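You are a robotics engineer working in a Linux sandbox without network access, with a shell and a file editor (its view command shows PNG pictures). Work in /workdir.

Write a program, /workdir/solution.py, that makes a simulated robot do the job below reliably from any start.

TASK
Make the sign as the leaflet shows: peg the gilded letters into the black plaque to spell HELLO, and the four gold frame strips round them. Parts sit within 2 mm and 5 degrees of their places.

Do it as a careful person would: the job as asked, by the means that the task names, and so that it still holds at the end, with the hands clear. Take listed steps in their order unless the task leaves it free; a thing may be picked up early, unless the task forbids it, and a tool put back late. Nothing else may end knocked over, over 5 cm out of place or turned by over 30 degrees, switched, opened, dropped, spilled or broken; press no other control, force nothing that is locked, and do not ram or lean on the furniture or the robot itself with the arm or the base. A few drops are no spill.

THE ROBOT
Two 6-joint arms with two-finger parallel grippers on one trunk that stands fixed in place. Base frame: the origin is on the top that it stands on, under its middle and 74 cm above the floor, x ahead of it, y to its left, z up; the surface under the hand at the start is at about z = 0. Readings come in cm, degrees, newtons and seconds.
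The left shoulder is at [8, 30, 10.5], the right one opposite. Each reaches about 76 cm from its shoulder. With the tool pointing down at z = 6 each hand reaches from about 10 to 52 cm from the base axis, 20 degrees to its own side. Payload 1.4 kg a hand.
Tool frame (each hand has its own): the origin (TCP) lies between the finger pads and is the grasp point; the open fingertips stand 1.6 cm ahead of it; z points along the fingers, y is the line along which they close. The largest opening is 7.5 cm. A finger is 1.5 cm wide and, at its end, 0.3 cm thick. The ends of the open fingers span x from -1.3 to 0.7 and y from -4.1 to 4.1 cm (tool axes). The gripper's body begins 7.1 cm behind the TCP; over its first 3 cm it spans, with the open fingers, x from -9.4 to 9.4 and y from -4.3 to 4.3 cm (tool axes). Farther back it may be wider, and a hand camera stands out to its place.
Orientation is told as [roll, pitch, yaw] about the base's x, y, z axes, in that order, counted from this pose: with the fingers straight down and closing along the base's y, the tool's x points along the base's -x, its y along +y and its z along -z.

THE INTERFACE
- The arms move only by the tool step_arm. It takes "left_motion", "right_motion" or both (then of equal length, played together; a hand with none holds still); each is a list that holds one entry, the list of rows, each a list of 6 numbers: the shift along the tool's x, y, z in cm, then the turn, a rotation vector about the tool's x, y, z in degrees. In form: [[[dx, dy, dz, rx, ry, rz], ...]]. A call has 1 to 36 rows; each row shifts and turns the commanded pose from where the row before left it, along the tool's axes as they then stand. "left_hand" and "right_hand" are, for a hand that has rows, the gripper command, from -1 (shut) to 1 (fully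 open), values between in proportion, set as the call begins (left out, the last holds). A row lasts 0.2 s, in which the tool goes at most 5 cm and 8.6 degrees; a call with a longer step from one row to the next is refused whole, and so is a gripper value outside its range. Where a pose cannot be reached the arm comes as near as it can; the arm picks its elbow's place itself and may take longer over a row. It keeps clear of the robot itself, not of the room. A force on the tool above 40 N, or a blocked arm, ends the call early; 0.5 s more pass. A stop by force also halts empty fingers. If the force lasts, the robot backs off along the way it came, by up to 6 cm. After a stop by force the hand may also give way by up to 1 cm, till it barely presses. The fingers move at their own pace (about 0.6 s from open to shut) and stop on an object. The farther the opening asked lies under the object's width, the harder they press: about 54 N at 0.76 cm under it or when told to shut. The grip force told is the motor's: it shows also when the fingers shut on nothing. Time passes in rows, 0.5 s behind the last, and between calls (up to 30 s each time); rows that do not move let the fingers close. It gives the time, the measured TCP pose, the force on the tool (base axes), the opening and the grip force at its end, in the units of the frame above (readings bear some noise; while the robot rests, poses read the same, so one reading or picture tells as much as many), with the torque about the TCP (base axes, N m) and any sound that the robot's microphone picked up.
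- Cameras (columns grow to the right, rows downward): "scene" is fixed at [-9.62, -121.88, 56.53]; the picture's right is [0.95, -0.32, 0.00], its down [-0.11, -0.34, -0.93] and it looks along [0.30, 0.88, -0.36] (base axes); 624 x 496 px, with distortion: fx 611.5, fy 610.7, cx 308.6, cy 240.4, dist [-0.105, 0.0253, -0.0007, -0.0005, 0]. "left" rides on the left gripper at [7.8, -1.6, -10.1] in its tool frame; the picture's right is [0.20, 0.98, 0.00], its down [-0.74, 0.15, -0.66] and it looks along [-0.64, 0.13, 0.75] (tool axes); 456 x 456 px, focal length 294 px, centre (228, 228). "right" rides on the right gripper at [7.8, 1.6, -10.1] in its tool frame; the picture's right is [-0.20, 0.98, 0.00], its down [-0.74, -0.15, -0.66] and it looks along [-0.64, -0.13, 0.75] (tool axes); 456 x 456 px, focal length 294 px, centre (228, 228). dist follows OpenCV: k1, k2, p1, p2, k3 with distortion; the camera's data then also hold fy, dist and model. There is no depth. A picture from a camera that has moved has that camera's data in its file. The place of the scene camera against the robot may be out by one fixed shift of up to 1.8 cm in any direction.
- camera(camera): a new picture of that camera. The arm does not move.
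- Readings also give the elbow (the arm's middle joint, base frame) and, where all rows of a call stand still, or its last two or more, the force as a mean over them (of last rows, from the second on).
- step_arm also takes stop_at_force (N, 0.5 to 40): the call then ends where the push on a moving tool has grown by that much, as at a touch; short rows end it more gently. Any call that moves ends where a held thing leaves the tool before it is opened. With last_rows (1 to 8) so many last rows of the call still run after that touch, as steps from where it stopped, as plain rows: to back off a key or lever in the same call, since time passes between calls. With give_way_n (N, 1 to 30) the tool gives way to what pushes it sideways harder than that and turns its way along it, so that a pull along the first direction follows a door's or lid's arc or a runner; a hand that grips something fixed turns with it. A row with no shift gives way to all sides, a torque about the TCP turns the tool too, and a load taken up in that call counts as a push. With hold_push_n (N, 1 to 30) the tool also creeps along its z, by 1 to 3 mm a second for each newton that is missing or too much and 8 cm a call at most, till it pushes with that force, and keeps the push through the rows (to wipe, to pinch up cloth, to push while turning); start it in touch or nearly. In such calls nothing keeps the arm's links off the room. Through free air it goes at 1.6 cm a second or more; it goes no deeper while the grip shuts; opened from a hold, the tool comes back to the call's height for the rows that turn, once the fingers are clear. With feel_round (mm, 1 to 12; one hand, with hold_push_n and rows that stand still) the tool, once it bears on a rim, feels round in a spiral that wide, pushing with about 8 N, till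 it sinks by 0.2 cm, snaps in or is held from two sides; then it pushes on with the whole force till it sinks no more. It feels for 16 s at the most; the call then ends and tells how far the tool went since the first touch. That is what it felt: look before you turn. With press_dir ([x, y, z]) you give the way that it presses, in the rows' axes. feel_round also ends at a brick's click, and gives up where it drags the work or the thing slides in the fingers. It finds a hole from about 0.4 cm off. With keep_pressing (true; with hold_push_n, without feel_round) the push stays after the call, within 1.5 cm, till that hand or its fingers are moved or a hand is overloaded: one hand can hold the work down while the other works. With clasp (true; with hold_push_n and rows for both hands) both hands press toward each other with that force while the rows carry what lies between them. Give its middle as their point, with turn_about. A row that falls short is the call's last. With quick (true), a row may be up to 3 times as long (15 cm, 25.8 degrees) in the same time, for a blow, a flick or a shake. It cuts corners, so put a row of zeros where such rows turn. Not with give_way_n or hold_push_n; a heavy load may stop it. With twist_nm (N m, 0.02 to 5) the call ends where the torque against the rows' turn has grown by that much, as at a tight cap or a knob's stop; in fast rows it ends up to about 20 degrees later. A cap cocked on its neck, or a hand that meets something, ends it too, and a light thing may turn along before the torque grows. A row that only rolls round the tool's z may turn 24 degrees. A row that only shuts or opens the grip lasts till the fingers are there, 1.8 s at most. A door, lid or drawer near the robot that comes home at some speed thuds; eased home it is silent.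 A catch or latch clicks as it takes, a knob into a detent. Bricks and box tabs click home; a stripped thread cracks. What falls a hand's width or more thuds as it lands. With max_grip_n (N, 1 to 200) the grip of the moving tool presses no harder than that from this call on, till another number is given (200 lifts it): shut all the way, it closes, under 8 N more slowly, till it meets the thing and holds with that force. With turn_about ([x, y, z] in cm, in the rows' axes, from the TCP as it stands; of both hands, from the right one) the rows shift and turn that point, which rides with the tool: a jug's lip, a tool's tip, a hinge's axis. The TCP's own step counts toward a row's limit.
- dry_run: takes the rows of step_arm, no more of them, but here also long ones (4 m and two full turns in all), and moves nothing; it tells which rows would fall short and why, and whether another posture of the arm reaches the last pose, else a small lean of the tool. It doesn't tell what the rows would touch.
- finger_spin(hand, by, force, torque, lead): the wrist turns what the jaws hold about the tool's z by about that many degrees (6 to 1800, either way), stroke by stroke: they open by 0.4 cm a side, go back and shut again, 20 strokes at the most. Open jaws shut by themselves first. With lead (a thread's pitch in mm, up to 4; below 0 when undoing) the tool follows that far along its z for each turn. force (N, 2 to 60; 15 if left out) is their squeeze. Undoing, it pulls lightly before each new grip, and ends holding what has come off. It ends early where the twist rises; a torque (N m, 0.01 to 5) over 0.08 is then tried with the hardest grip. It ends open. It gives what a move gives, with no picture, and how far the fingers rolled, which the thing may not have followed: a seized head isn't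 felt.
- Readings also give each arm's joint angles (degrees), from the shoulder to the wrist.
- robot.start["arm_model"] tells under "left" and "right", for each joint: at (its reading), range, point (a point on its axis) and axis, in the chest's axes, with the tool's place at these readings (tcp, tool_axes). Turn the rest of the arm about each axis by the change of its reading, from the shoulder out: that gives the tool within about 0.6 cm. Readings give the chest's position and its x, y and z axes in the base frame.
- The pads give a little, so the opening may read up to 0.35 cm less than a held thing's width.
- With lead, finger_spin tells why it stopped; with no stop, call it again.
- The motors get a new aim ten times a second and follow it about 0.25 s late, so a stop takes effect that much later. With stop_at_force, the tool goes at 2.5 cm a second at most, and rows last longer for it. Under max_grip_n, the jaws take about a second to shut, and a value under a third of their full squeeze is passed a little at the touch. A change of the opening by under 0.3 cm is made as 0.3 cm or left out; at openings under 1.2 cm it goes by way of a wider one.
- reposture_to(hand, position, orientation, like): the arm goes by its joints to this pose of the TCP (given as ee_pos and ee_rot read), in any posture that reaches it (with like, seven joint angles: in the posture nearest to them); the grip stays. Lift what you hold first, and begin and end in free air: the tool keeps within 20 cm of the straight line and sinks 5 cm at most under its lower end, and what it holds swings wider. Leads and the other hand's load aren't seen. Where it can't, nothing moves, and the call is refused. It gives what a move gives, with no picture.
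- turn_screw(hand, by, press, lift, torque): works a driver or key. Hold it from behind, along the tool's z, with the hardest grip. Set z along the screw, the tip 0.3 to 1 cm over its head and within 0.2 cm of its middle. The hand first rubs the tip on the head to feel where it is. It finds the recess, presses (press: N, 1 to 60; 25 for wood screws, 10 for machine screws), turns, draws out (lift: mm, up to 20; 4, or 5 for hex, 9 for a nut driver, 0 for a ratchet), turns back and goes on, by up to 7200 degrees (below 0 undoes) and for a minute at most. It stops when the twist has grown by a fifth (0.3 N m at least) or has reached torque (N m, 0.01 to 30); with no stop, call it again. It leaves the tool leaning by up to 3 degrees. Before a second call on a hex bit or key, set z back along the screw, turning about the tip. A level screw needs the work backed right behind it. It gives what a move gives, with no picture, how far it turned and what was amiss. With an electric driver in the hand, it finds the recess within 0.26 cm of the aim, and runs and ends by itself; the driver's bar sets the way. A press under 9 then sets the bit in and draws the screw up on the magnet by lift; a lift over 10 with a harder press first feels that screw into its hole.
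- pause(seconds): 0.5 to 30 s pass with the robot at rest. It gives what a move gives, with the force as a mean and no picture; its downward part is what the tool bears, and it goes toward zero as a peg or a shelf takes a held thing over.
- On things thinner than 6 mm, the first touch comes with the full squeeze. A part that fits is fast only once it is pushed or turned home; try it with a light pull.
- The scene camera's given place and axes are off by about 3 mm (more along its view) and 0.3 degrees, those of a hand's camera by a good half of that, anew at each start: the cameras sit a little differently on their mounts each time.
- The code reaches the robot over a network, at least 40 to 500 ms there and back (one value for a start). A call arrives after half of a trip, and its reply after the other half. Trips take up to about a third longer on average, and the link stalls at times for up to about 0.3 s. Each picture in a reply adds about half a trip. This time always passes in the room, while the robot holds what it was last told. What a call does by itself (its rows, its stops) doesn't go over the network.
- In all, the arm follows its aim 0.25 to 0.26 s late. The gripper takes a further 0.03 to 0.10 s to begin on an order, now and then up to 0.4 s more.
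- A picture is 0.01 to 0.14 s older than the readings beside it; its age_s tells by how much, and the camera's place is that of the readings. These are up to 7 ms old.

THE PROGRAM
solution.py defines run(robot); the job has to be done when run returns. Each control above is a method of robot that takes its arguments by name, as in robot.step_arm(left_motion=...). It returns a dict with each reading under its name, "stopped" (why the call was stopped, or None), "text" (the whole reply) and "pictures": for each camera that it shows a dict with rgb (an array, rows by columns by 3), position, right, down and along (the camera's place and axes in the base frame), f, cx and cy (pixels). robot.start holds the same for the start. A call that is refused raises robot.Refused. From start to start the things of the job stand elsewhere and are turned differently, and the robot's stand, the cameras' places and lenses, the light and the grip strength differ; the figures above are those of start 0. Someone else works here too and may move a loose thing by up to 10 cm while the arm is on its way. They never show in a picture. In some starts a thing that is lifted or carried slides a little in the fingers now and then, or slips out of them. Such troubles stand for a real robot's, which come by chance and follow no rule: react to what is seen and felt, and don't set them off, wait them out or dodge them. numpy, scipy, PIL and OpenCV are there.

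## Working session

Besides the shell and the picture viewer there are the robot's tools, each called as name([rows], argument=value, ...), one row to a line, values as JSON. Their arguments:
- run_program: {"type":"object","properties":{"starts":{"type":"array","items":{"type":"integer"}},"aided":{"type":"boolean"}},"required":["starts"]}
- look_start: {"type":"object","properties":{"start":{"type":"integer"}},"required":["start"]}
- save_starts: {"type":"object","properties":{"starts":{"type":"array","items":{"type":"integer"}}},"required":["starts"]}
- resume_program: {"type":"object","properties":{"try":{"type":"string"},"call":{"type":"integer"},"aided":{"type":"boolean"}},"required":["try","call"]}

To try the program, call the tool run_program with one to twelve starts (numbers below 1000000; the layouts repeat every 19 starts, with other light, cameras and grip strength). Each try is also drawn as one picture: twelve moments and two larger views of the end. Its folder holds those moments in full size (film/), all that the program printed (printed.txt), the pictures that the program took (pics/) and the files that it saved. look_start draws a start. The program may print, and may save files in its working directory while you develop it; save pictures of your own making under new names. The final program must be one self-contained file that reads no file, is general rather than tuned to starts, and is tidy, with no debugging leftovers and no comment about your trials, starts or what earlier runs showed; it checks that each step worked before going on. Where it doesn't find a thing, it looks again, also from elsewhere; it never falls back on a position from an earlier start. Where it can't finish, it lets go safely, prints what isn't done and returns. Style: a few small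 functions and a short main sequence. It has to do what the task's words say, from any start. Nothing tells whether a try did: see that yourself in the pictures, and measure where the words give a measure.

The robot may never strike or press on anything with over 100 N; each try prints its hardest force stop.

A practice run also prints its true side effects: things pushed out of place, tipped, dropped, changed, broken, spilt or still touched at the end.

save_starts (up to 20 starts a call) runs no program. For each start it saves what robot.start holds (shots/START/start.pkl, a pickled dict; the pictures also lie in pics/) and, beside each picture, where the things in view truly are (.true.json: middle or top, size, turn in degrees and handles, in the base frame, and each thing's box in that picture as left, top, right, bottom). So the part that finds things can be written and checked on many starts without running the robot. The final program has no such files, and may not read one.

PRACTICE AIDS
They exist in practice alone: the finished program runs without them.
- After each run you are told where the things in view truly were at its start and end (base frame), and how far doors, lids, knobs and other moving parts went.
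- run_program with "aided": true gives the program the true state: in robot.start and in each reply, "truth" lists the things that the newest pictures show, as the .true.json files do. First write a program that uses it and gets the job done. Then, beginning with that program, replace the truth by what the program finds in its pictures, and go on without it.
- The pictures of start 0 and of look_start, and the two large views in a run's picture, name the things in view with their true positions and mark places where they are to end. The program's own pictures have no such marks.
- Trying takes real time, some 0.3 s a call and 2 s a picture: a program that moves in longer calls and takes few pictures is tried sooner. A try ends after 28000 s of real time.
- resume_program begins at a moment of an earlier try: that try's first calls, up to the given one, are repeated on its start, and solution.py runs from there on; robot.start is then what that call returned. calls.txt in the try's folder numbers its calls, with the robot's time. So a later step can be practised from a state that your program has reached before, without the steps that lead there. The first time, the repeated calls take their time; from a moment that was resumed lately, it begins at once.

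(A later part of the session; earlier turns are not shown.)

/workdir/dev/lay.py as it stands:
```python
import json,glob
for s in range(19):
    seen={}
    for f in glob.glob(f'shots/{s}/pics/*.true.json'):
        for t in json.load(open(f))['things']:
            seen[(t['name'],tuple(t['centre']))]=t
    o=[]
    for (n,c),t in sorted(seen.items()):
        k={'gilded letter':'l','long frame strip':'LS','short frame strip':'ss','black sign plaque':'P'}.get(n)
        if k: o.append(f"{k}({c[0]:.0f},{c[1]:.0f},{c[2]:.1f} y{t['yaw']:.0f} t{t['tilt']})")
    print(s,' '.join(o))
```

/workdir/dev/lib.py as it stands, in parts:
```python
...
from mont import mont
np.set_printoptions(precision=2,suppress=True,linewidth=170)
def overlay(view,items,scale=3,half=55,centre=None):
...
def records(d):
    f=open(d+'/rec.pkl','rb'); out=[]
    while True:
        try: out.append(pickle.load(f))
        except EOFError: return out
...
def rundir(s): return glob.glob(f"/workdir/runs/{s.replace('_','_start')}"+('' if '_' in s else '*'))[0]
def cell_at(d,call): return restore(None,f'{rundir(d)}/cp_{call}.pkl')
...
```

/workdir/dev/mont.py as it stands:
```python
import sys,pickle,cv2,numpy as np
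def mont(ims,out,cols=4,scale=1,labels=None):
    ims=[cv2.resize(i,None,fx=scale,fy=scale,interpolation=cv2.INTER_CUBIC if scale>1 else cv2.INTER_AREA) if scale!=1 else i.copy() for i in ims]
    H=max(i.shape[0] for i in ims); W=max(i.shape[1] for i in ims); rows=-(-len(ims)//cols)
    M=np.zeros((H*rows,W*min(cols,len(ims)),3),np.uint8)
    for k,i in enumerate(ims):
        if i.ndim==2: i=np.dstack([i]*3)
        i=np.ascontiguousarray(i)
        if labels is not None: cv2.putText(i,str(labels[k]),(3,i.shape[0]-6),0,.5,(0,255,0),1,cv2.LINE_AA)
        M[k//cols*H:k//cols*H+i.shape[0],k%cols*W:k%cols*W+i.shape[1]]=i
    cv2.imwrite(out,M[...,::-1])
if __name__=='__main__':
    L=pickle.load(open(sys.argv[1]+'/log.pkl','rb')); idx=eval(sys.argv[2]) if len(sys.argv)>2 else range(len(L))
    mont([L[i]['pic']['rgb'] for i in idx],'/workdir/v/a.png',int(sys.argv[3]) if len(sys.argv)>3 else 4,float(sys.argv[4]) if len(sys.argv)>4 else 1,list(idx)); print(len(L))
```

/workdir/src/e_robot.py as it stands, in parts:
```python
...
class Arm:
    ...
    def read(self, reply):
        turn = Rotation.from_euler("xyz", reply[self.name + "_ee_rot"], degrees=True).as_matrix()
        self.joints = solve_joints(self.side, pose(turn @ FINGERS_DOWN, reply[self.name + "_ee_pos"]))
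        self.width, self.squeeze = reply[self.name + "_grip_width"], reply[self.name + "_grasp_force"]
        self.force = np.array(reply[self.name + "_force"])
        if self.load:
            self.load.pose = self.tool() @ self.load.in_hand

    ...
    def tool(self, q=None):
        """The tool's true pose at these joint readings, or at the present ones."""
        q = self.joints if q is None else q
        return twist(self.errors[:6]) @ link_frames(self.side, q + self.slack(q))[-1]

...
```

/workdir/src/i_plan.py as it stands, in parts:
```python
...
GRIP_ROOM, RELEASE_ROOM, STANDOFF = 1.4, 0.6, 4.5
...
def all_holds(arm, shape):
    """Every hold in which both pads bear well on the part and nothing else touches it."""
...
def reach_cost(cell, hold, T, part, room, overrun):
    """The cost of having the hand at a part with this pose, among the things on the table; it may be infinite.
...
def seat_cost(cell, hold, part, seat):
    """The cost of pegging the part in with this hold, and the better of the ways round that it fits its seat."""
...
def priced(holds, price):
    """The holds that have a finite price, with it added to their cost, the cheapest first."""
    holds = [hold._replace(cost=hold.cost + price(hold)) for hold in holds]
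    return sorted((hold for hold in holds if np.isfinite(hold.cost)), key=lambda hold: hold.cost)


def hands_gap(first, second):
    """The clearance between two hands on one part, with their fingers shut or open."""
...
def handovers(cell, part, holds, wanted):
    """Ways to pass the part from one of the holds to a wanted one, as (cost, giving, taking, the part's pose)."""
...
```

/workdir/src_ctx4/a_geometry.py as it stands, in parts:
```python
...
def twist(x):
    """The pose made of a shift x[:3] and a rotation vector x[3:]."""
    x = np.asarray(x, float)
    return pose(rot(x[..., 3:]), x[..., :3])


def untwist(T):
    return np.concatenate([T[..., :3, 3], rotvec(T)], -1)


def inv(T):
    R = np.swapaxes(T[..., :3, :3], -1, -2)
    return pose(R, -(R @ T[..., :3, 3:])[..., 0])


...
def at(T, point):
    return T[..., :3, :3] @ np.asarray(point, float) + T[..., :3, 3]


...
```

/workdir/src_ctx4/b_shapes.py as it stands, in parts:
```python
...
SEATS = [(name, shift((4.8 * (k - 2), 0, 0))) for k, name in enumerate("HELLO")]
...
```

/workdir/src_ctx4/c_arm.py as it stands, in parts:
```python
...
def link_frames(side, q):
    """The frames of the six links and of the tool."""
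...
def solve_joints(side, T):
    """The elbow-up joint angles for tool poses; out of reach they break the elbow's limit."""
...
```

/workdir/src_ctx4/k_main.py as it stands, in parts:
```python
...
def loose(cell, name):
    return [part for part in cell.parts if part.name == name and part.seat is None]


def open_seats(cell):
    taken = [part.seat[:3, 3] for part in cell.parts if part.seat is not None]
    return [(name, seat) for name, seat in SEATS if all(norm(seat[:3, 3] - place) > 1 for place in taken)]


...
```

```bash
cd /workdir; cat > dev/t53.py <<'E'
exec(open('/workdir/dev/lib.py').read())
d=sys.argv[1]; cp=int(sys.argv[2]); first=int(sys.argv[3]); lo,hi=int(sys.argv[4]),int(sys.argv[5])
c=cell_at(d,cp); arm=[a for a in c.arms if a.load][0]; k=first; prev=None
seat=min((s for n,s in SEATS),key=lambda s:0) 
for name,kw,r in records(rundir(d))[1:]:
    if 'refused' in r: continue
    k+=1
    if name=='step_arm' and arm.name+'_motion' in kw:
        q0=arm.joints; arm.read(r)
        if lo<=k<=hi:
            rows=kw[arm.name+'_motion'][0]; T=np.eye(4)
            for row in rows: T=T@twist(row)
            T0=link_frames(arm.side,q0)[-1]
            print(k,len(rows),'tip',at(inv(c.plaque)@arm.tool(),1.2*Z),'q',arm.joints.round(1),'dq',(arm.joints-q0).round(2),'cmd dq',(solve_joints(arm.side,T0@T)-q0).round(2),'F',arm.force,arm.width,'S'*bool(r['stopped']))
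E
sed -i 's/linewidth=170/linewidth=250/' dev/lib.py; python dev/t53.py 020_4 340 340 350 420; python dev/t53.py 020_4 518 340 524 560
```

```text
350 7 tip [-0.1   5.02  1.91] q [-38.3  23.9  90.5  58.5  13.7  51.4] dq [ 0.21 -0.35  0.42 -0.65  0.28  0.38] cmd dq [ 0.12 -0.08  0.27 -0.43  0.3   0.34] F [-0.2 -0.4  0.9] 1.08 
353 7 tip [-0.08  4.86  1.02] q [-38.2  23.9  92.6  56.3  14.4  51.8] dq [ 0.09 -0.01  2.09 -2.21  0.64  0.38] cmd dq [-0.    0.7   2.57 -3.25 -0.   -0.  ] F [-1.3  1.6  1.8] 1.08 S
356 1 tip [-0.08  4.86  1.01] q [-38.2  23.9  92.6  56.3  14.4  51.8] dq [ 0.    0.    0.02 -0.02  0.    0.  ] cmd dq [ 0.  0. -0.  0.  0.  0.] F [ 0.6 -0.7  1.2] 1.8 
357 6 tip [-0.1   5.31  0.85] q [-37.7  24.9  91.6  56.6  14.5  52.2] dq [ 0.48  1.   -1.07  0.33  0.17  0.43] cmd dq [ 0.5   1.01 -1.34  0.8   0.55  0.91] F [-6.2  2.5 -1.1] 1.8 
358 10 tip [-0.12  4.37  0.93] q [-38.7  23.1  94.   55.7  14.2  51.4] dq [-0.92 -1.8   2.4  -0.91 -0.3  -0.87] cmd dq [-1.04 -2.03  2.65 -1.66 -1.21 -1.88] F [ 4.6 -3.2  0.6] 1.8 
359 6 tip [-0.08  4.82  1.08] q [-38.3  23.7  92.8  56.2  14.4  51.9] dq [ 0.41  0.58 -1.15  0.49  0.16  0.48] cmd dq [ 0.55  1.1  -1.52  1.29  1.11  1.43] F [-4.8  1.9 -0.2] 1.8 
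360 1 tip [-0.09  4.81  1.06] q [-38.2  23.9  92.5  56.5  14.4  52. ] dq [ 0.03  0.2  -0.27  0.33  0.06  0.18] cmd dq [-0.  0.  0.  0.  0. -0.] F [-3.3  2.2  0. ] 1.12 
363 1 tip [-0.2   4.71  0.96] q [-38.2  23.8  92.9  56.5  14.5  52. ] dq [ 0.04 -0.06  0.32 -0.05  0.04 -0.01] cmd dq [-0.  0.  0. -0. -0.  0.] F [ 0.3 -1.6  1.9] 1.8 
364 7 tip [-0.06  5.37  1.11] q [-37.7  24.7  91.3  56.9  14.6  52.5] dq [ 0.46  0.88 -1.59  0.42  0.12  0.48] cmd dq [ 0.46  1.   -1.46  0.59  0.03  0.61] F [-5.2  2.6 -1.8] 1.8 
365 10 tip [-0.19  4.35  0.8 ] q [-38.6  23.4  93.8  55.9  14.3  51.6] dq [-0.88 -1.31  2.56 -0.94 -0.33 -0.89] cmd dq [-1.06 -1.93  2.85 -1.74 -1.13 -1.91] F [ 4.3 -2.   0.6] 1.8 
366 6 tip [0.06 4.81 1.09] q [-38.4  24.   92.4  56.4  14.4  51.8] dq [ 0.21  0.54 -1.41  0.46  0.17  0.22] cmd dq [ 0.51  0.89 -1.45  1.22  1.13  1.42] F [-4.1  2.7 -0.8] 1.8 
367 1 tip [0.03 4.82 1.11] q [-38.4  23.9  92.4  56.5  14.5  52.1] dq [ 0.04 -0.01 -0.03  0.11  0.03  0.25] cmd dq [ 0.  0. -0.  0.  0.  0.] F [ 2.1 -2.4  2.7] 1.12 
370 6 tip [-0.03  4.75  3.02] q [-38.3  23.1  89.1  60.7  14.5  52.2] dq [ 0.02 -0.83 -3.23  4.24 -0.    0.15] cmd dq [ 0.   -1.09 -3.52  4.36 -0.    0.  ] F [-0.3 -0.4 -2. ] 1.12 
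373 7 tip [0.06 5.06 1.93] q [-38.6  24.5  89.6  59.1  13.3  51. ] dq [-0.28  1.43  0.42 -1.63 -1.14 -1.24] cmd dq [-0.37  2.04  0.65 -2.51 -1.11 -0.89] F [ 0.1 -1.3  1.2] 1.12 
376 7 tip [0.1  4.98 1.53] q [-38.6  25.2  89.5  59.2  13.6  51.2] dq [-0.03  0.66 -0.07  0.04  0.23  0.21] cmd dq [-0.05  0.3  -0.1   0.07 -0.04  0.04] F [-3.8  2.  -0.8] 1.08 
379 5 tip [0.13 4.91 1.1 ] q [-38.6  25.2  90.6  58.   13.9  51.3] dq [ 0.06 -0.03  1.07 -1.18  0.39  0.15] cmd dq [-0.    0.55  1.89 -2.39 -0.   -0.  ] F [-0.3  0.9  2.3] 1.08 S
382 1 tip [0.11 4.9  1.09] q [-38.6  25.2  90.6  58.   13.9  51.3] dq [-0.02  0.02 -0.    0.05 -0.08 -0.01] cmd dq [-0. -0.  0. -0.  0. -0.] F [ 0.7 -0.7  0.9] 1.8 
383 6 tip [0.13 5.35 0.91] q [-38.2  26.2  89.4  58.4  14.   51.8] dq [ 0.43  1.07 -1.17  0.37  0.17  0.48] cmd dq [ 0.5   1.05 -1.23  0.65  0.54  0.91] F [-3.9  2.6 -1. ] 1.8 
384 9 tip [0.09 4.48 0.84] q [-39.   24.6  92.   57.2  13.7  50.9] dq [-0.82 -1.64  2.56 -1.22 -0.29 -0.87] cmd dq [-1.   -2.07  2.8  -1.81 -1.18 -1.9 ] F [ 5.3 -3.8  0.6] 1.8 
385 5 tip [0.2  4.87 1.09] q [-38.7  24.9  90.9  57.5  13.8  51.2] dq [ 0.25  0.31 -1.01  0.35  0.08  0.27] cmd dq [ 0.53  0.97 -1.49  1.32  1.14  1.41] F [-3.6  2.2 -1.4] 1.8 
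386 1 tip [0.19 4.89 1.07] q [-38.7  25.   90.8  57.7  13.9  51.5] dq [ 0.05  0.12 -0.13  0.15  0.09  0.28] cmd dq [ 0.  0.  0. -0. -0. -0.] F [-4.8  2.6  0.2] 1.12 
389 1 tip [0.17 4.9  1.08] q [-38.7  25.   90.8  57.7  13.9  51.4] dq [ 0.03 -0.02  0.01 -0.   -0.01 -0.07] cmd dq [ 0. -0.  0.  0.  0.  0.] F [-1.3  0.   0.3] 1.8 
390 6 tip [0.16 5.33 0.98] q [-38.2  26.1  89.5  58.4  14.1  51.8] dq [ 0.44  1.08 -1.36  0.68  0.15  0.41] cmd dq [ 0.47  0.94 -1.15  0.29  0.08  0.62] F [-4.9  3.  -1.4] 1.8 
391 9 tip [0.12 4.41 0.8 ] q [-39.1  24.4  92.3  56.8  13.8  50.9] dq [-0.87 -1.67  2.87 -1.52 -0.3  -0.92] cmd dq [-1.04 -2.04  2.94 -1.95 -1.22 -1.84] F [ 4.7 -2.4  0.6] 1.8 
392 6 tip [0.18 4.8  1.08] q [-38.8  24.7  91.4  57.2  13.8  51.2] dq [ 0.31  0.23 -0.96  0.4   0.09  0.33] cmd dq [ 0.53  1.02 -1.55  1.33  1.12  1.49] F [-4.9  3.5 -0.6] 1.8 
393 1 tip [0.18 4.84 1.07] q [-38.7  24.8  91.1  57.5  13.9  51.5] dq [ 0.06  0.16 -0.24  0.22  0.09  0.28] cmd dq [ 0.  0.  0.  0.  0. -0.] F [-5.4  2.4 -0.4] 1.12 
396 5 tip [0.18 4.82 2.84] q [-38.7  24.2  87.9  61.4  13.9  51.7] dq [ 0.   -0.61 -3.21  3.99 -0.    0.13] cmd dq [ 0.   -0.99 -3.59  4.32 -0.    0.01] F [-0.7 -0.3 -2.6] 1.12 
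399 7 tip [0.4  5.17 1.79] q [-39.2  25.7  88.2  59.7  12.5  50.5] dq [-0.52  1.49  0.24 -1.7  -1.43 -1.14] cmd dq [-0.37  1.98  0.62 -2.43 -1.08 -0.59] F [0.1 0.8 0.8] 1.12 
402 7 tip [0.34 5.06 1.7 ] q [-39.1  25.8  88.2  60.   12.9  50.9] dq [0.14 0.11 0.03 0.27 0.43 0.42] cmd dq [-0.01 -0.01  0.2  -0.03  0.22  0.18] F [ 0.1 -0.6  2.1] 1.08 
405 7 tip [0.28 4.92 1.6 ] q [-39.1  25.8  88.5  60.   13.1  51.1] dq [ 0.   -0.04  0.28  0.03  0.2   0.16] cmd dq [-0.11  0.15 -0.11  0.16 -0.06 -0.03] F [ 0.7 -1.4  1.2] 1.08 
408 7 tip [0.39 5.01 1.67] q [-39.2  25.9  88.1  60.1  13.   51. ] dq [-0.08  0.11 -0.33  0.04 -0.13 -0.12] cmd dq [-0.1   0.13 -0.34  0.13 -0.08 -0.08] F [-1.4  0.1  0.7] 1.08 
411 6 tip [0.33 4.89 1.07] q [-39.1  25.9  89.5  58.7  13.3  51.1] dq [ 0.07  0.01  1.37 -1.34  0.29  0.09] cmd dq [-0.    0.61  2.31 -2.91 -0.   -0.  ] F [-3.2  2.8 -0.6] 1.08 S
414 1 tip [0.31 4.9  1.07] q [-39.1  25.9  89.5  58.7  13.3  51.1] dq [ 0.03 -0.01  0.01  0.    0.    0.03] cmd dq [-0. -0.  0. -0. -0. -0.] F [ 0.7 -0.2  0.6] 1.8 
415 6 tip [0.38 5.42 0.95] q [-38.7  27.2  87.8  59.5  13.3  51.5] dq [ 0.37  1.35 -1.71  0.74  0.01  0.43] cmd dq [ 0.5   1.04 -1.26  0.68  0.06  0.91] F [-4.4  2.7 -0.9] 1.8 
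416 10 tip [0.2  4.64 0.89] q [-39.3  25.1  91.1  57.7  13.1  50.9] dq [-0.58 -2.09  3.23 -1.78 -0.21 -0.59] cmd dq [-1.   -2.34  3.28 -2.01 -0.62 -1.91] F [ 5.  -2.3  0.4] 1.8 
417 4 tip [0.33 4.75 1.05] q [-39.3  25.5  90.2  58.3  13.2  51.1] dq [ 0.03  0.32 -0.83  0.56  0.15  0.15] cmd dq [ 0.3   1.1  -1.58  1.45  1.11  1.27] F [-4.8  3.8 -0.6] 1.8 
418 1 tip [0.38 4.86 1.06] q [-39.3  25.6  90.   58.2  13.1  51.2] dq [-0.02  0.1  -0.18 -0.04 -0.11  0.15] cmd dq [-0.  0.  0. -0. -0.  0.] F [-4.5  3.7  0.4] 1.08 
526 7 tip [-14.36  -0.53   1.1 ] q [ 78.8  56.9  48.6  65.9  30.8 -98.1] dq [ 1.17 -0.92  6.82 -5.93  2.94  0.03] cmd dq [ 1.1  -0.46  5.61 -4.7   2.69  0.87] F [-0.3  1.1 -2.6] 1.12 
529 6 tip [-14.28  -0.11   0.98] q [ 78.8  56.6  50.5  63.8  33.  -98.1] dq [ 0.07 -0.26  1.96 -2.13  2.2  -0.04] cmd dq [ 0.03  0.44  2.34 -2.66  0.    0.03] F [-0.4  3.3  7.5] 1.12 
532 5 tip [-14.27  -0.38   2.91] q [ 78.8  56.   46.6  68.3  31.8 -98.1] dq [-0.03 -0.58 -3.92  4.5  -1.22  0.01] cmd dq [ 0.07 -0.8  -5.    5.66  0.01  0.08] F [ 0.3  1.8 -2.1] 1.12 
535 7 tip [-14.45  -0.45   1.13] q [ 78.6  58.8  44.5  69.2  30.5 -98.7] dq [-0.21  2.81 -2.15  0.92 -1.33 -0.6 ] cmd dq [-0.26  2.39 -1.3   0.09 -0.05 -0.41] F [ 0.6 11.1  0.6] 1.12 
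538 7 tip [-14.29  -0.32   1.27] q [ 78.5  59.8  42.4  71.3  30.7 -98.6] dq [-0.12  0.95 -2.1   2.04  0.2   0.08] cmd dq [-0.04  0.42 -0.92  1.14  0.25 -0.36] F [0.4 8.6 1. ] 1.12 
541 7 tip [-14.15  -0.27   1.2 ] q [ 78.5  59.6  43.   71.1  31.1 -98.9] dq [ 0.02 -0.15  0.62 -0.13  0.43 -0.25] cmd dq [ 0.02  0.08  0.07  0.23  0.31 -0.26] F [ 1.4  9.9 -0.3] 1.12 
544 6 tip [-14.11   0.     0.97] q [ 78.7  58.8  46.4  68.   33.1 -98.9] dq [ 0.2  -0.89  3.37 -3.13  2.05 -0.  ] cmd dq [ 0.03  0.22  2.75 -2.72  0.    0.03] F [-0.7  5.7  7.7] 1.12 
547 5 tip [-14.26  -0.05   2.92] q [ 78.6  58.3  42.5  71.6  32.3 -99. ] dq [-0.13 -0.46 -3.91  3.61 -0.8  -0.15] cmd dq [ 0.06 -0.84 -4.79  4.97  0.    0.05] F [-0.8 -2.1 -1.8] 1.12 
550 7 tip [-14.34  -0.27   1.47] q [ 78.5  60.4  40.9  72.5  31.1 -99.2] dq [-0.04  2.12 -1.55  0.85 -1.27 -0.15] cmd dq [ 0.04  2.1  -1.3  -0.16  0.05  0.02] F [-0.1  6.1 -0.5] 1.12 
553 7 tip [-14.24  -0.36   1.22] q [ 78.6  61.2  39.8  73.6  30.9 -99. ] dq [ 0.02  0.8  -1.15  1.16 -0.2   0.19] cmd dq [-0.04  0.55 -0.73  0.68 -0.15  0.11] F [ 1.9  8.8 -0.2] 1.12 
556 7 tip [-14.27  -0.3    1.35] q [ 78.5  61.6  38.9  74.2  31.  -98.9] dq [-0.02  0.34 -0.9   0.59  0.11  0.08] cmd dq [-0.01  0.3  -0.71  0.67  0.08 -0.07] F [ 1.3  9.3 -0.3] 1.12 
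559 6 tip [-14.18   0.02   0.92] q [ 78.7  61.   42.1  71.3  33.1 -98.8] dq [ 0.15 -0.6   3.26 -2.88  2.1   0.06] cmd dq [ 0.03 -0.2   3.45 -3.23  0.    0.04] F [-0.2  6.7  6.8] 1.12 
```

```bash
cd /workdir; cat > dev/t54.py <<'E'
exec(open('/workdir/dev/lib.py').read())
c=cell_at('020_4',473); name,seat=open_seats(c)[0]; print(untwist(c.plaque@seat))
for part in loose(c,name):
    print('part',untwist(part.pose))
    every=[h for a in c.arms for h in all_holds(a,part.shape)]
    holds=priced(every,lambda h:reach_cost(c,h,part.pose,part,GRIP_ROOM,10))
    wanted=priced(every,lambda h:seat_cost(c,h,part,seat)[0])
    f=lambda h:(h.arm.name[0],round(float(h.cost),1),untwist(h.tool).round(1).tolist())
    print(len(holds),'picks', collections.Counter((h.arm.name,round(h.tool[0,3]+1.2*h.tool[0,2]),round(float(np.degrees(np.arcsin(h.tool[0,2]))))) for h in holds).keys())
    for h in wanted[:14]: print('  wanted',f(h))
    for w in sorted(handovers(c,part,holds,wanted),key=lambda w:w[0])[:4]: print('  way',round(w[0],1),f(w[1]),f(w[2]))
    print(max((hands_gap(a,b),f(a),f(b)) for a in holds for b in wanted if a.arm is not b.arm))
E
python dev/t54.py; python - <<'E'
import json,glob
for t in json.load(open(glob.glob('/workdir/shots/0/pics/*scene*.true.json')[0]))['things']: print(t['name'],t.get('size'))
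E
python dev/lay.py | cut -c1-220
```

```text
[30.55 18.86  2.4   0.    0.   -1.28]
part [ 37.54 -27.97   1.99   0.81   0.22  18.41]
78 picks dict_keys([('right', 0, 15), ('right', 0, 0), ('right', 0, -15), ('right', -2, 0), ('right', -2, 15), ('right', 2, 0), ('right', -4, 0), ('right', 0, 30), ('right', 2, 15), ('right', -4, 15), ('right', 4, 0), ('right', 4, 15), ('right', -2, -15), ('right', -4, -15), ('right', 2, -15), ('right', -2, 30), ('right', 2, 30), ('right', 4, 30), ('right', -3, 30), ('right', -4, 30), ('right', 0, 45), ('right', -2, 45), ('right', 2, 45), ('right', 4, 45), ('right', -3, 45), ('right', 4, -15), ('right', -4, 45), ('right', -4, -30)])
  wanted ('l', 3.5, [0.0, 0.0, 2.0, 0.0, 180.0, 0.0])
  wanted ('l', 3.6, [-0.3, 0.0, 2.0, 0.0, 165.0, 0.0])
  wanted ('l', 4.4, [0.0, 0.0, 1.8, 0.0, 180.0, 0.0])
  wanted ('l', 4.9, [-0.3, 0.0, 1.7, 0.0, 165.0, 0.0])
  wanted ('l', 5.3, [-0.7, 0.0, 1.9, 0.0, 150.0, 0.0])
  wanted ('r', 5.7, [-0.7, 0.0, 1.9, 173.9, -0.0, 46.6])
  wanted ('l', 5.9, [0.3, 0.0, 2.0, -0.0, -165.0, -0.0])
  wanted ('l', 6.6, [1.7, 0.0, 2.0, 0.0, 165.0, 0.0])
  wanted ('l', 6.6, [-2.0, 0.0, 2.0, 0.0, 180.0, 0.0])
  wanted ('l', 6.7, [-2.3, 0.0, 2.0, 0.0, 165.0, 0.0])
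  wanted ('l', 6.7, [2.0, 0.0, 2.0, 0.0, 180.0, 0.0])
  wanted ('l', 6.9, [0.3, 0.0, 1.7, -0.0, -165.0, -0.0])
  wanted ('l', 7.4, [-2.0, 0.0, 1.8, 0.0, 180.0, 0.0])
  wanted ('l', 7.6, [2.0, 0.0, 1.8, 0.0, 180.0, 0.0])
(0, ('r', 20.3, [-3.0, 0.0, 1.9, -0.0, -150.0, -0.0]), ('l', 11.5, [2.3, 0.0, 1.7, -0.0, -165.0, -0.0]))
part [  32.82  -20.15    2.09   -0.51    0.27 -144.1 ]
62 picks dict_keys([('right', 0, 0), ('right', 0, -15), ('right', -2, -15), ('right', 0, 15), ('right', -2, 0), ('right', 2, 0), ('right', -4, -15), ('right', 4, 0), ('right', 4, -15), ('right', 0, -30), ('right', -4, 0), ('right', 2, -15), ('right', -2, 15), ('right', -2, -30), ('right', 2, 15), ('right', 4, 15), ('right', -4, -30), ('right', 2, -30), ('right', -4, 15), ('right', -2, -45), ('right', -4, -45), ('right', 4, -30), ('right', 4, 30), ('right', 0, -45), ('right', 2, 30), ('right', 2, -45), ('right', 0, 30)])
  wanted ('l', 3.5, [0.0, 0.0, 2.0, 0.0, 180.0, 0.0])
  wanted ('l', 3.6, [-0.3, 0.0, 2.0, 0.0, 165.0, 0.0])
  wanted ('l', 4.4, [0.0, 0.0, 1.8, 0.0, 180.0, 0.0])
  wanted ('l', 4.9, [-0.3, 0.0, 1.7, 0.0, 165.0, 0.0])
  wanted ('l', 5.3, [-0.7, 0.0, 1.9, 0.0, 150.0, 0.0])
  wanted ('r', 5.7, [-0.7, 0.0, 1.9, 173.9, -0.0, 46.6])
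  wanted ('l', 5.9, [0.3, 0.0, 2.0, -0.0, -165.0, -0.0])
  wanted ('l', 6.6, [1.7, 0.0, 2.0, 0.0, 165.0, 0.0])
  wanted ('l', 6.6, [-2.0, 0.0, 2.0, 0.0, 180.0, 0.0])
  wanted ('l', 6.7, [-2.3, 0.0, 2.0, 0.0, 165.0, 0.0])
  wanted ('l', 6.7, [2.0, 0.0, 2.0, 0.0, 180.0, 0.0])
  wanted ('l', 6.9, [0.3, 0.0, 1.7, -0.0, -165.0, -0.0])
  wanted ('l', 7.4, [-2.0, 0.0, 1.8, 0.0, 180.0, 0.0])
  wanted ('l', 7.6, [2.0, 0.0, 1.8, 0.0, 180.0, 0.0])
(0, ('r', 29.9, [-0.5, 0.0, 1.6, 173.9, -0.0, 46.6]), ('l', 13.9, [-2.5, 0.0, 1.6, 0.0, 150.0, 0.0]))
gilded letter [3.6, 5.0, 2.2]
gilded letter [3.6, 5.0, 2.2]
gilded letter [3.6, 5.0, 2.2]
gilded letter [3.6, 5.0, 2.2]
long frame strip [29.9, 1.2, 2.2]
long frame strip [29.9, 1.2, 2.2]
short frame strip [11.1, 1.2, 2.2]
short frame strip [11.1, 1.2, 2.2]
black sign plaque [30.0, 11.2, 1.3]
sign leaflet [42.0, 19.3, 26.5]
sign project board [72.0, 26.0, 2.1]
thread spool [2.8, 2.8, 4.3]
0 P(30,-5,1.8 y-90 t0) l(18,28,1.1 y-165 t180) l(26,-37,2.2 y0 t0) l(38,16,2.4 y-23 t4) l(47,34,0.8 y21 t90) LS(41,-5,2.4 y-90 t0) LS(45,-8,2.4 y-83 t0) ss(37,-29,2.3 y-147 t4) ss(41,-45,1.1 y166 t180)
1 P(30,5,1.8 y-90 t0) l(25,40,1.7 y169 t16) l(25,28,2.2 y-175 t0) l(35,44,1.8 y68 t90) l(42,-31,1.6 y20 t26) l(45,44,1.1 y-1 t17) LS(41,5,2.4 y-90 t0) LS(46,5,2.4 y90 t0) ss(35,-21,2.3 y4 t2) ss(36,-14,2.3 y-174 t2)
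2 P(30,-5,1.8 y-90 t0) l(19,19,1.1 y-177 t17) l(20,4,1.1 y171 t0) l(25,-36,2.2 y-160 t0) l(47,33,1.1 y-89 t17) l(54,24,1.1 y11 t180) LS(41,-5,2.4 y-90 t0) LS(46,-5,2.4 y90 t0) ss(39,-39,2.2 y155 t0) ss(40,-29,1.7 y-92 t9
3 P(30,-5,1.8 y-90 t0) l(20,24,1.1 y165 t15) l(28,35,1.1 y101 t17) l(29,-38,2.2 y124 t0) l(36,36,1.1 y-151 t0) l(52,20,1.1 y-80 t17) LS(41,-5,2.4 y-90 t0) LS(46,-5,2.4 y90 t0) ss(37,-44,1.3 y136 t97) ss(38,-24,1.7 y161 t
4 P(30,5,1.8 y-90 t0) l(23,40,1.7 y38 t15) l(25,29,2.3 y79 t3) l(28,-28,2.2 y122 t0) l(38,46,1.8 y-67 t90) l(48,38,1.7 y-128 t14) LS(41,5,2.4 y-90 t0) LS(46,5,2.4 y90 t0) ss(33,-20,2.4 y37 t0) ss(38,-27,2.2 y-160 t0)
5 P(30,5,1.8 y-90 t0) l(25,26,2.2 y-174 t0) l(28,43,1.6 y141 t26) l(45,44,1.1 y116 t17) l(47,35,2.2 y-156 t17) LS(41,5,2.4 y-90 t0) LS(46,5,2.4 y90 t0) ss(36,-28,1.7 y-88 t90) ss(46,-27,2.2 y-155 t0)
6 P(30,-15,1.8 y-90 t0) l(19,9,1.1 y-55 t18) l(28,24,1.8 y17 t90) l(35,-44,2.2 y17 t17) l(44,23,1.8 y85 t90) l(48,10,1.7 y49 t14) LS(40,-17,2.4 y95 t0) LS(46,-15,2.4 y90 t0) ss(18,-38,1.1 y-130 t180) ss(49,-40,1.7 y11 t1
7 P(30,-5,1.8 y-90 t0) l(19,9,1.1 y-156 t17) l(26,35,1.1 y19 t0) l(37,34,1.1 y72 t17) l(42,-38,2.2 y94 t0) l(51,30,1.8 y16 t90) LS(41,-5,2.4 y-90 t0) LS(46,-5,2.4 y90 t0) ss(24,-36,1.7 y156 t90) ss(46,-28,2.3 y-177 t4)
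8 P(30,-5,1.8 y-90 t0) l(23,18,1.7 y-108 t14) l(26,-34,2.2 y-165 t17) l(30,35,1.1 y94 t17) l(38,34,1.1 y-74 t17) l(47,22,2.2 y-34 t17) LS(41,-5,2.4 y-90 t0) LS(46,-5,2.4 y90 t0) ss(37,-48,0.6 y165 t90) ss(43,-23,2.2 y178
9 P(30,0,1.8 y-90 t0) l(26,-31,2.2 y41 t0) l(29,44,1.8 y-61 t90) l(42,40,1.1 y-171 t0) l(47,33,1.7 y-126 t12) LS(41,0,2.4 y-90 t0) LS(46,0,2.4 y90 t0) ss(20,-22,1.1 y-103 t0) ss(36,-33,2.2 y-63 t0)
10 P(30,5,1.8 y-90 t0) l(22,28,1.6 y-76 t29) l(22,-16,1.7 y-132 t18) l(34,44,1.1 y34 t16) l(37,25,2.2 y45 t17) l(52,35,1.1 y13 t17) LS(41,5,2.4 y-90 t0) LS(46,5,2.4 y90 t0) ss(32,-26,1.7 y-160 t90) ss(46,-30,1.7 y-91 t16
11 P(25,0,1.8 y-90 t0) l(32,38,1.6 y-11 t28) l(41,-34,2.2 y164 t0) l(44,26,1.7 y-88 t14) l(45,35,1.8 y-175 t90) LS(36,0,2.4 y-90 t0) LS(44,-4,1.7 y87 t3) ss(19,-23,1.7 y120 t90) ss(29,-32,1.7 y3 t90)
12 P(30,0,1.8 y-90 t0) l(18,13,1.8 y-13 t90) l(23,25,1.7 y-120 t16) l(26,43,1.8 y-51 t90) l(31,24,2.4 y-90 t0) l(32,-32,2.2 y-158 t0) LS(41,0,2.4 y-90 t0) LS(46,0,2.4 y90 t0) ss(40,-30,1.7 y101 t90) ss(48,-36,1.7 y-109 t
13 P(30,10,1.8 y-90 t0) l(20,42,1.1 y-164 t0) l(28,48,1.5 y-44 t37) l(38,-24,2.2 y-170 t0) l(40,52,1.8 y-58 t90) l(52,40,1.1 y9 t17) LS(41,10,2.4 y-90 t0) LS(51,9,1.1 y87 t180) ss(28,-23,2.2 y-51 t0) ss(45,-17,2.4 y119 t
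14 P(30,5,1.8 y-90 t0) l(20,2,1.1 y165 t18) l(20,-18,1.1 y3 t17) l(27,43,1.6 y162 t26) l(40,45,1.1 y98 t17) l(46,28,2.3 y-81 t3) LS(41,5,2.4 y-90 t0) LS(47,2,2.1 y79 t3) ss(37,-26,2.2 y-95 t0) ss(48,-25,1.6 y-56 t29)
15 P(30,5,1.8 y-90 t0) l(20,12,1.1 y-10 t0) l(22,34,1.5 y175 t37) l(31,44,1.8 y90 t90) l(37,44,1.7 y9 t49) LS(41,5,2.4 y-90 t0) LS(46,5,2.4 y90 t0) ss(29,-26,2.2 y-21 t0) ss(49,-26,1.7 y-152 t96)
16 P(25,0,1.8 y-90 t0) l(15,2,1.1 y40 t18) l(15,18,1.1 y68 t17) l(26,40,1.1 y14 t17) l(39,33,2.3 y-171 t19) l(45,-27,1.5 y-173 t37) LS(37,-3,2.4 y92 t0) LS(40,0,2.4 y90 t0) ss(26,-33,2.2 y13 t0) ss(29,-18,2.2 y0 t0)
17 P(30,5,1.8 y-90 t0) l(20,16,1.1 y50 t17) l(25,43,1.1 y-103 t0) l(33,24,2.2 y-118 t6) l(41,-33,1.1 y-132 t17) l(46,32,2.3 y73 t18) LS(41,5,2.4 y-90 t0) LS(46,5,2.4 y90 t0) ss(31,-26,2.2 y-76 t0) ss(40,-19,2.4 y19 t0)
18 P(25,-10,1.8 y-90 t0) l(13,26,1.1 y-178 t180) l(14,15,1.1 y110 t17) l(38,-46,1.7 y154 t18) l(40,25,1.9 y-24 t21) l(46,16,1.6 y33 t26) LS(37,-10,2.4 y-94 t0) LS(40,-10,2.4 y90 t0) ss(28,-44,2.2 y169 t0) ss(44,-34,1.7 y
```

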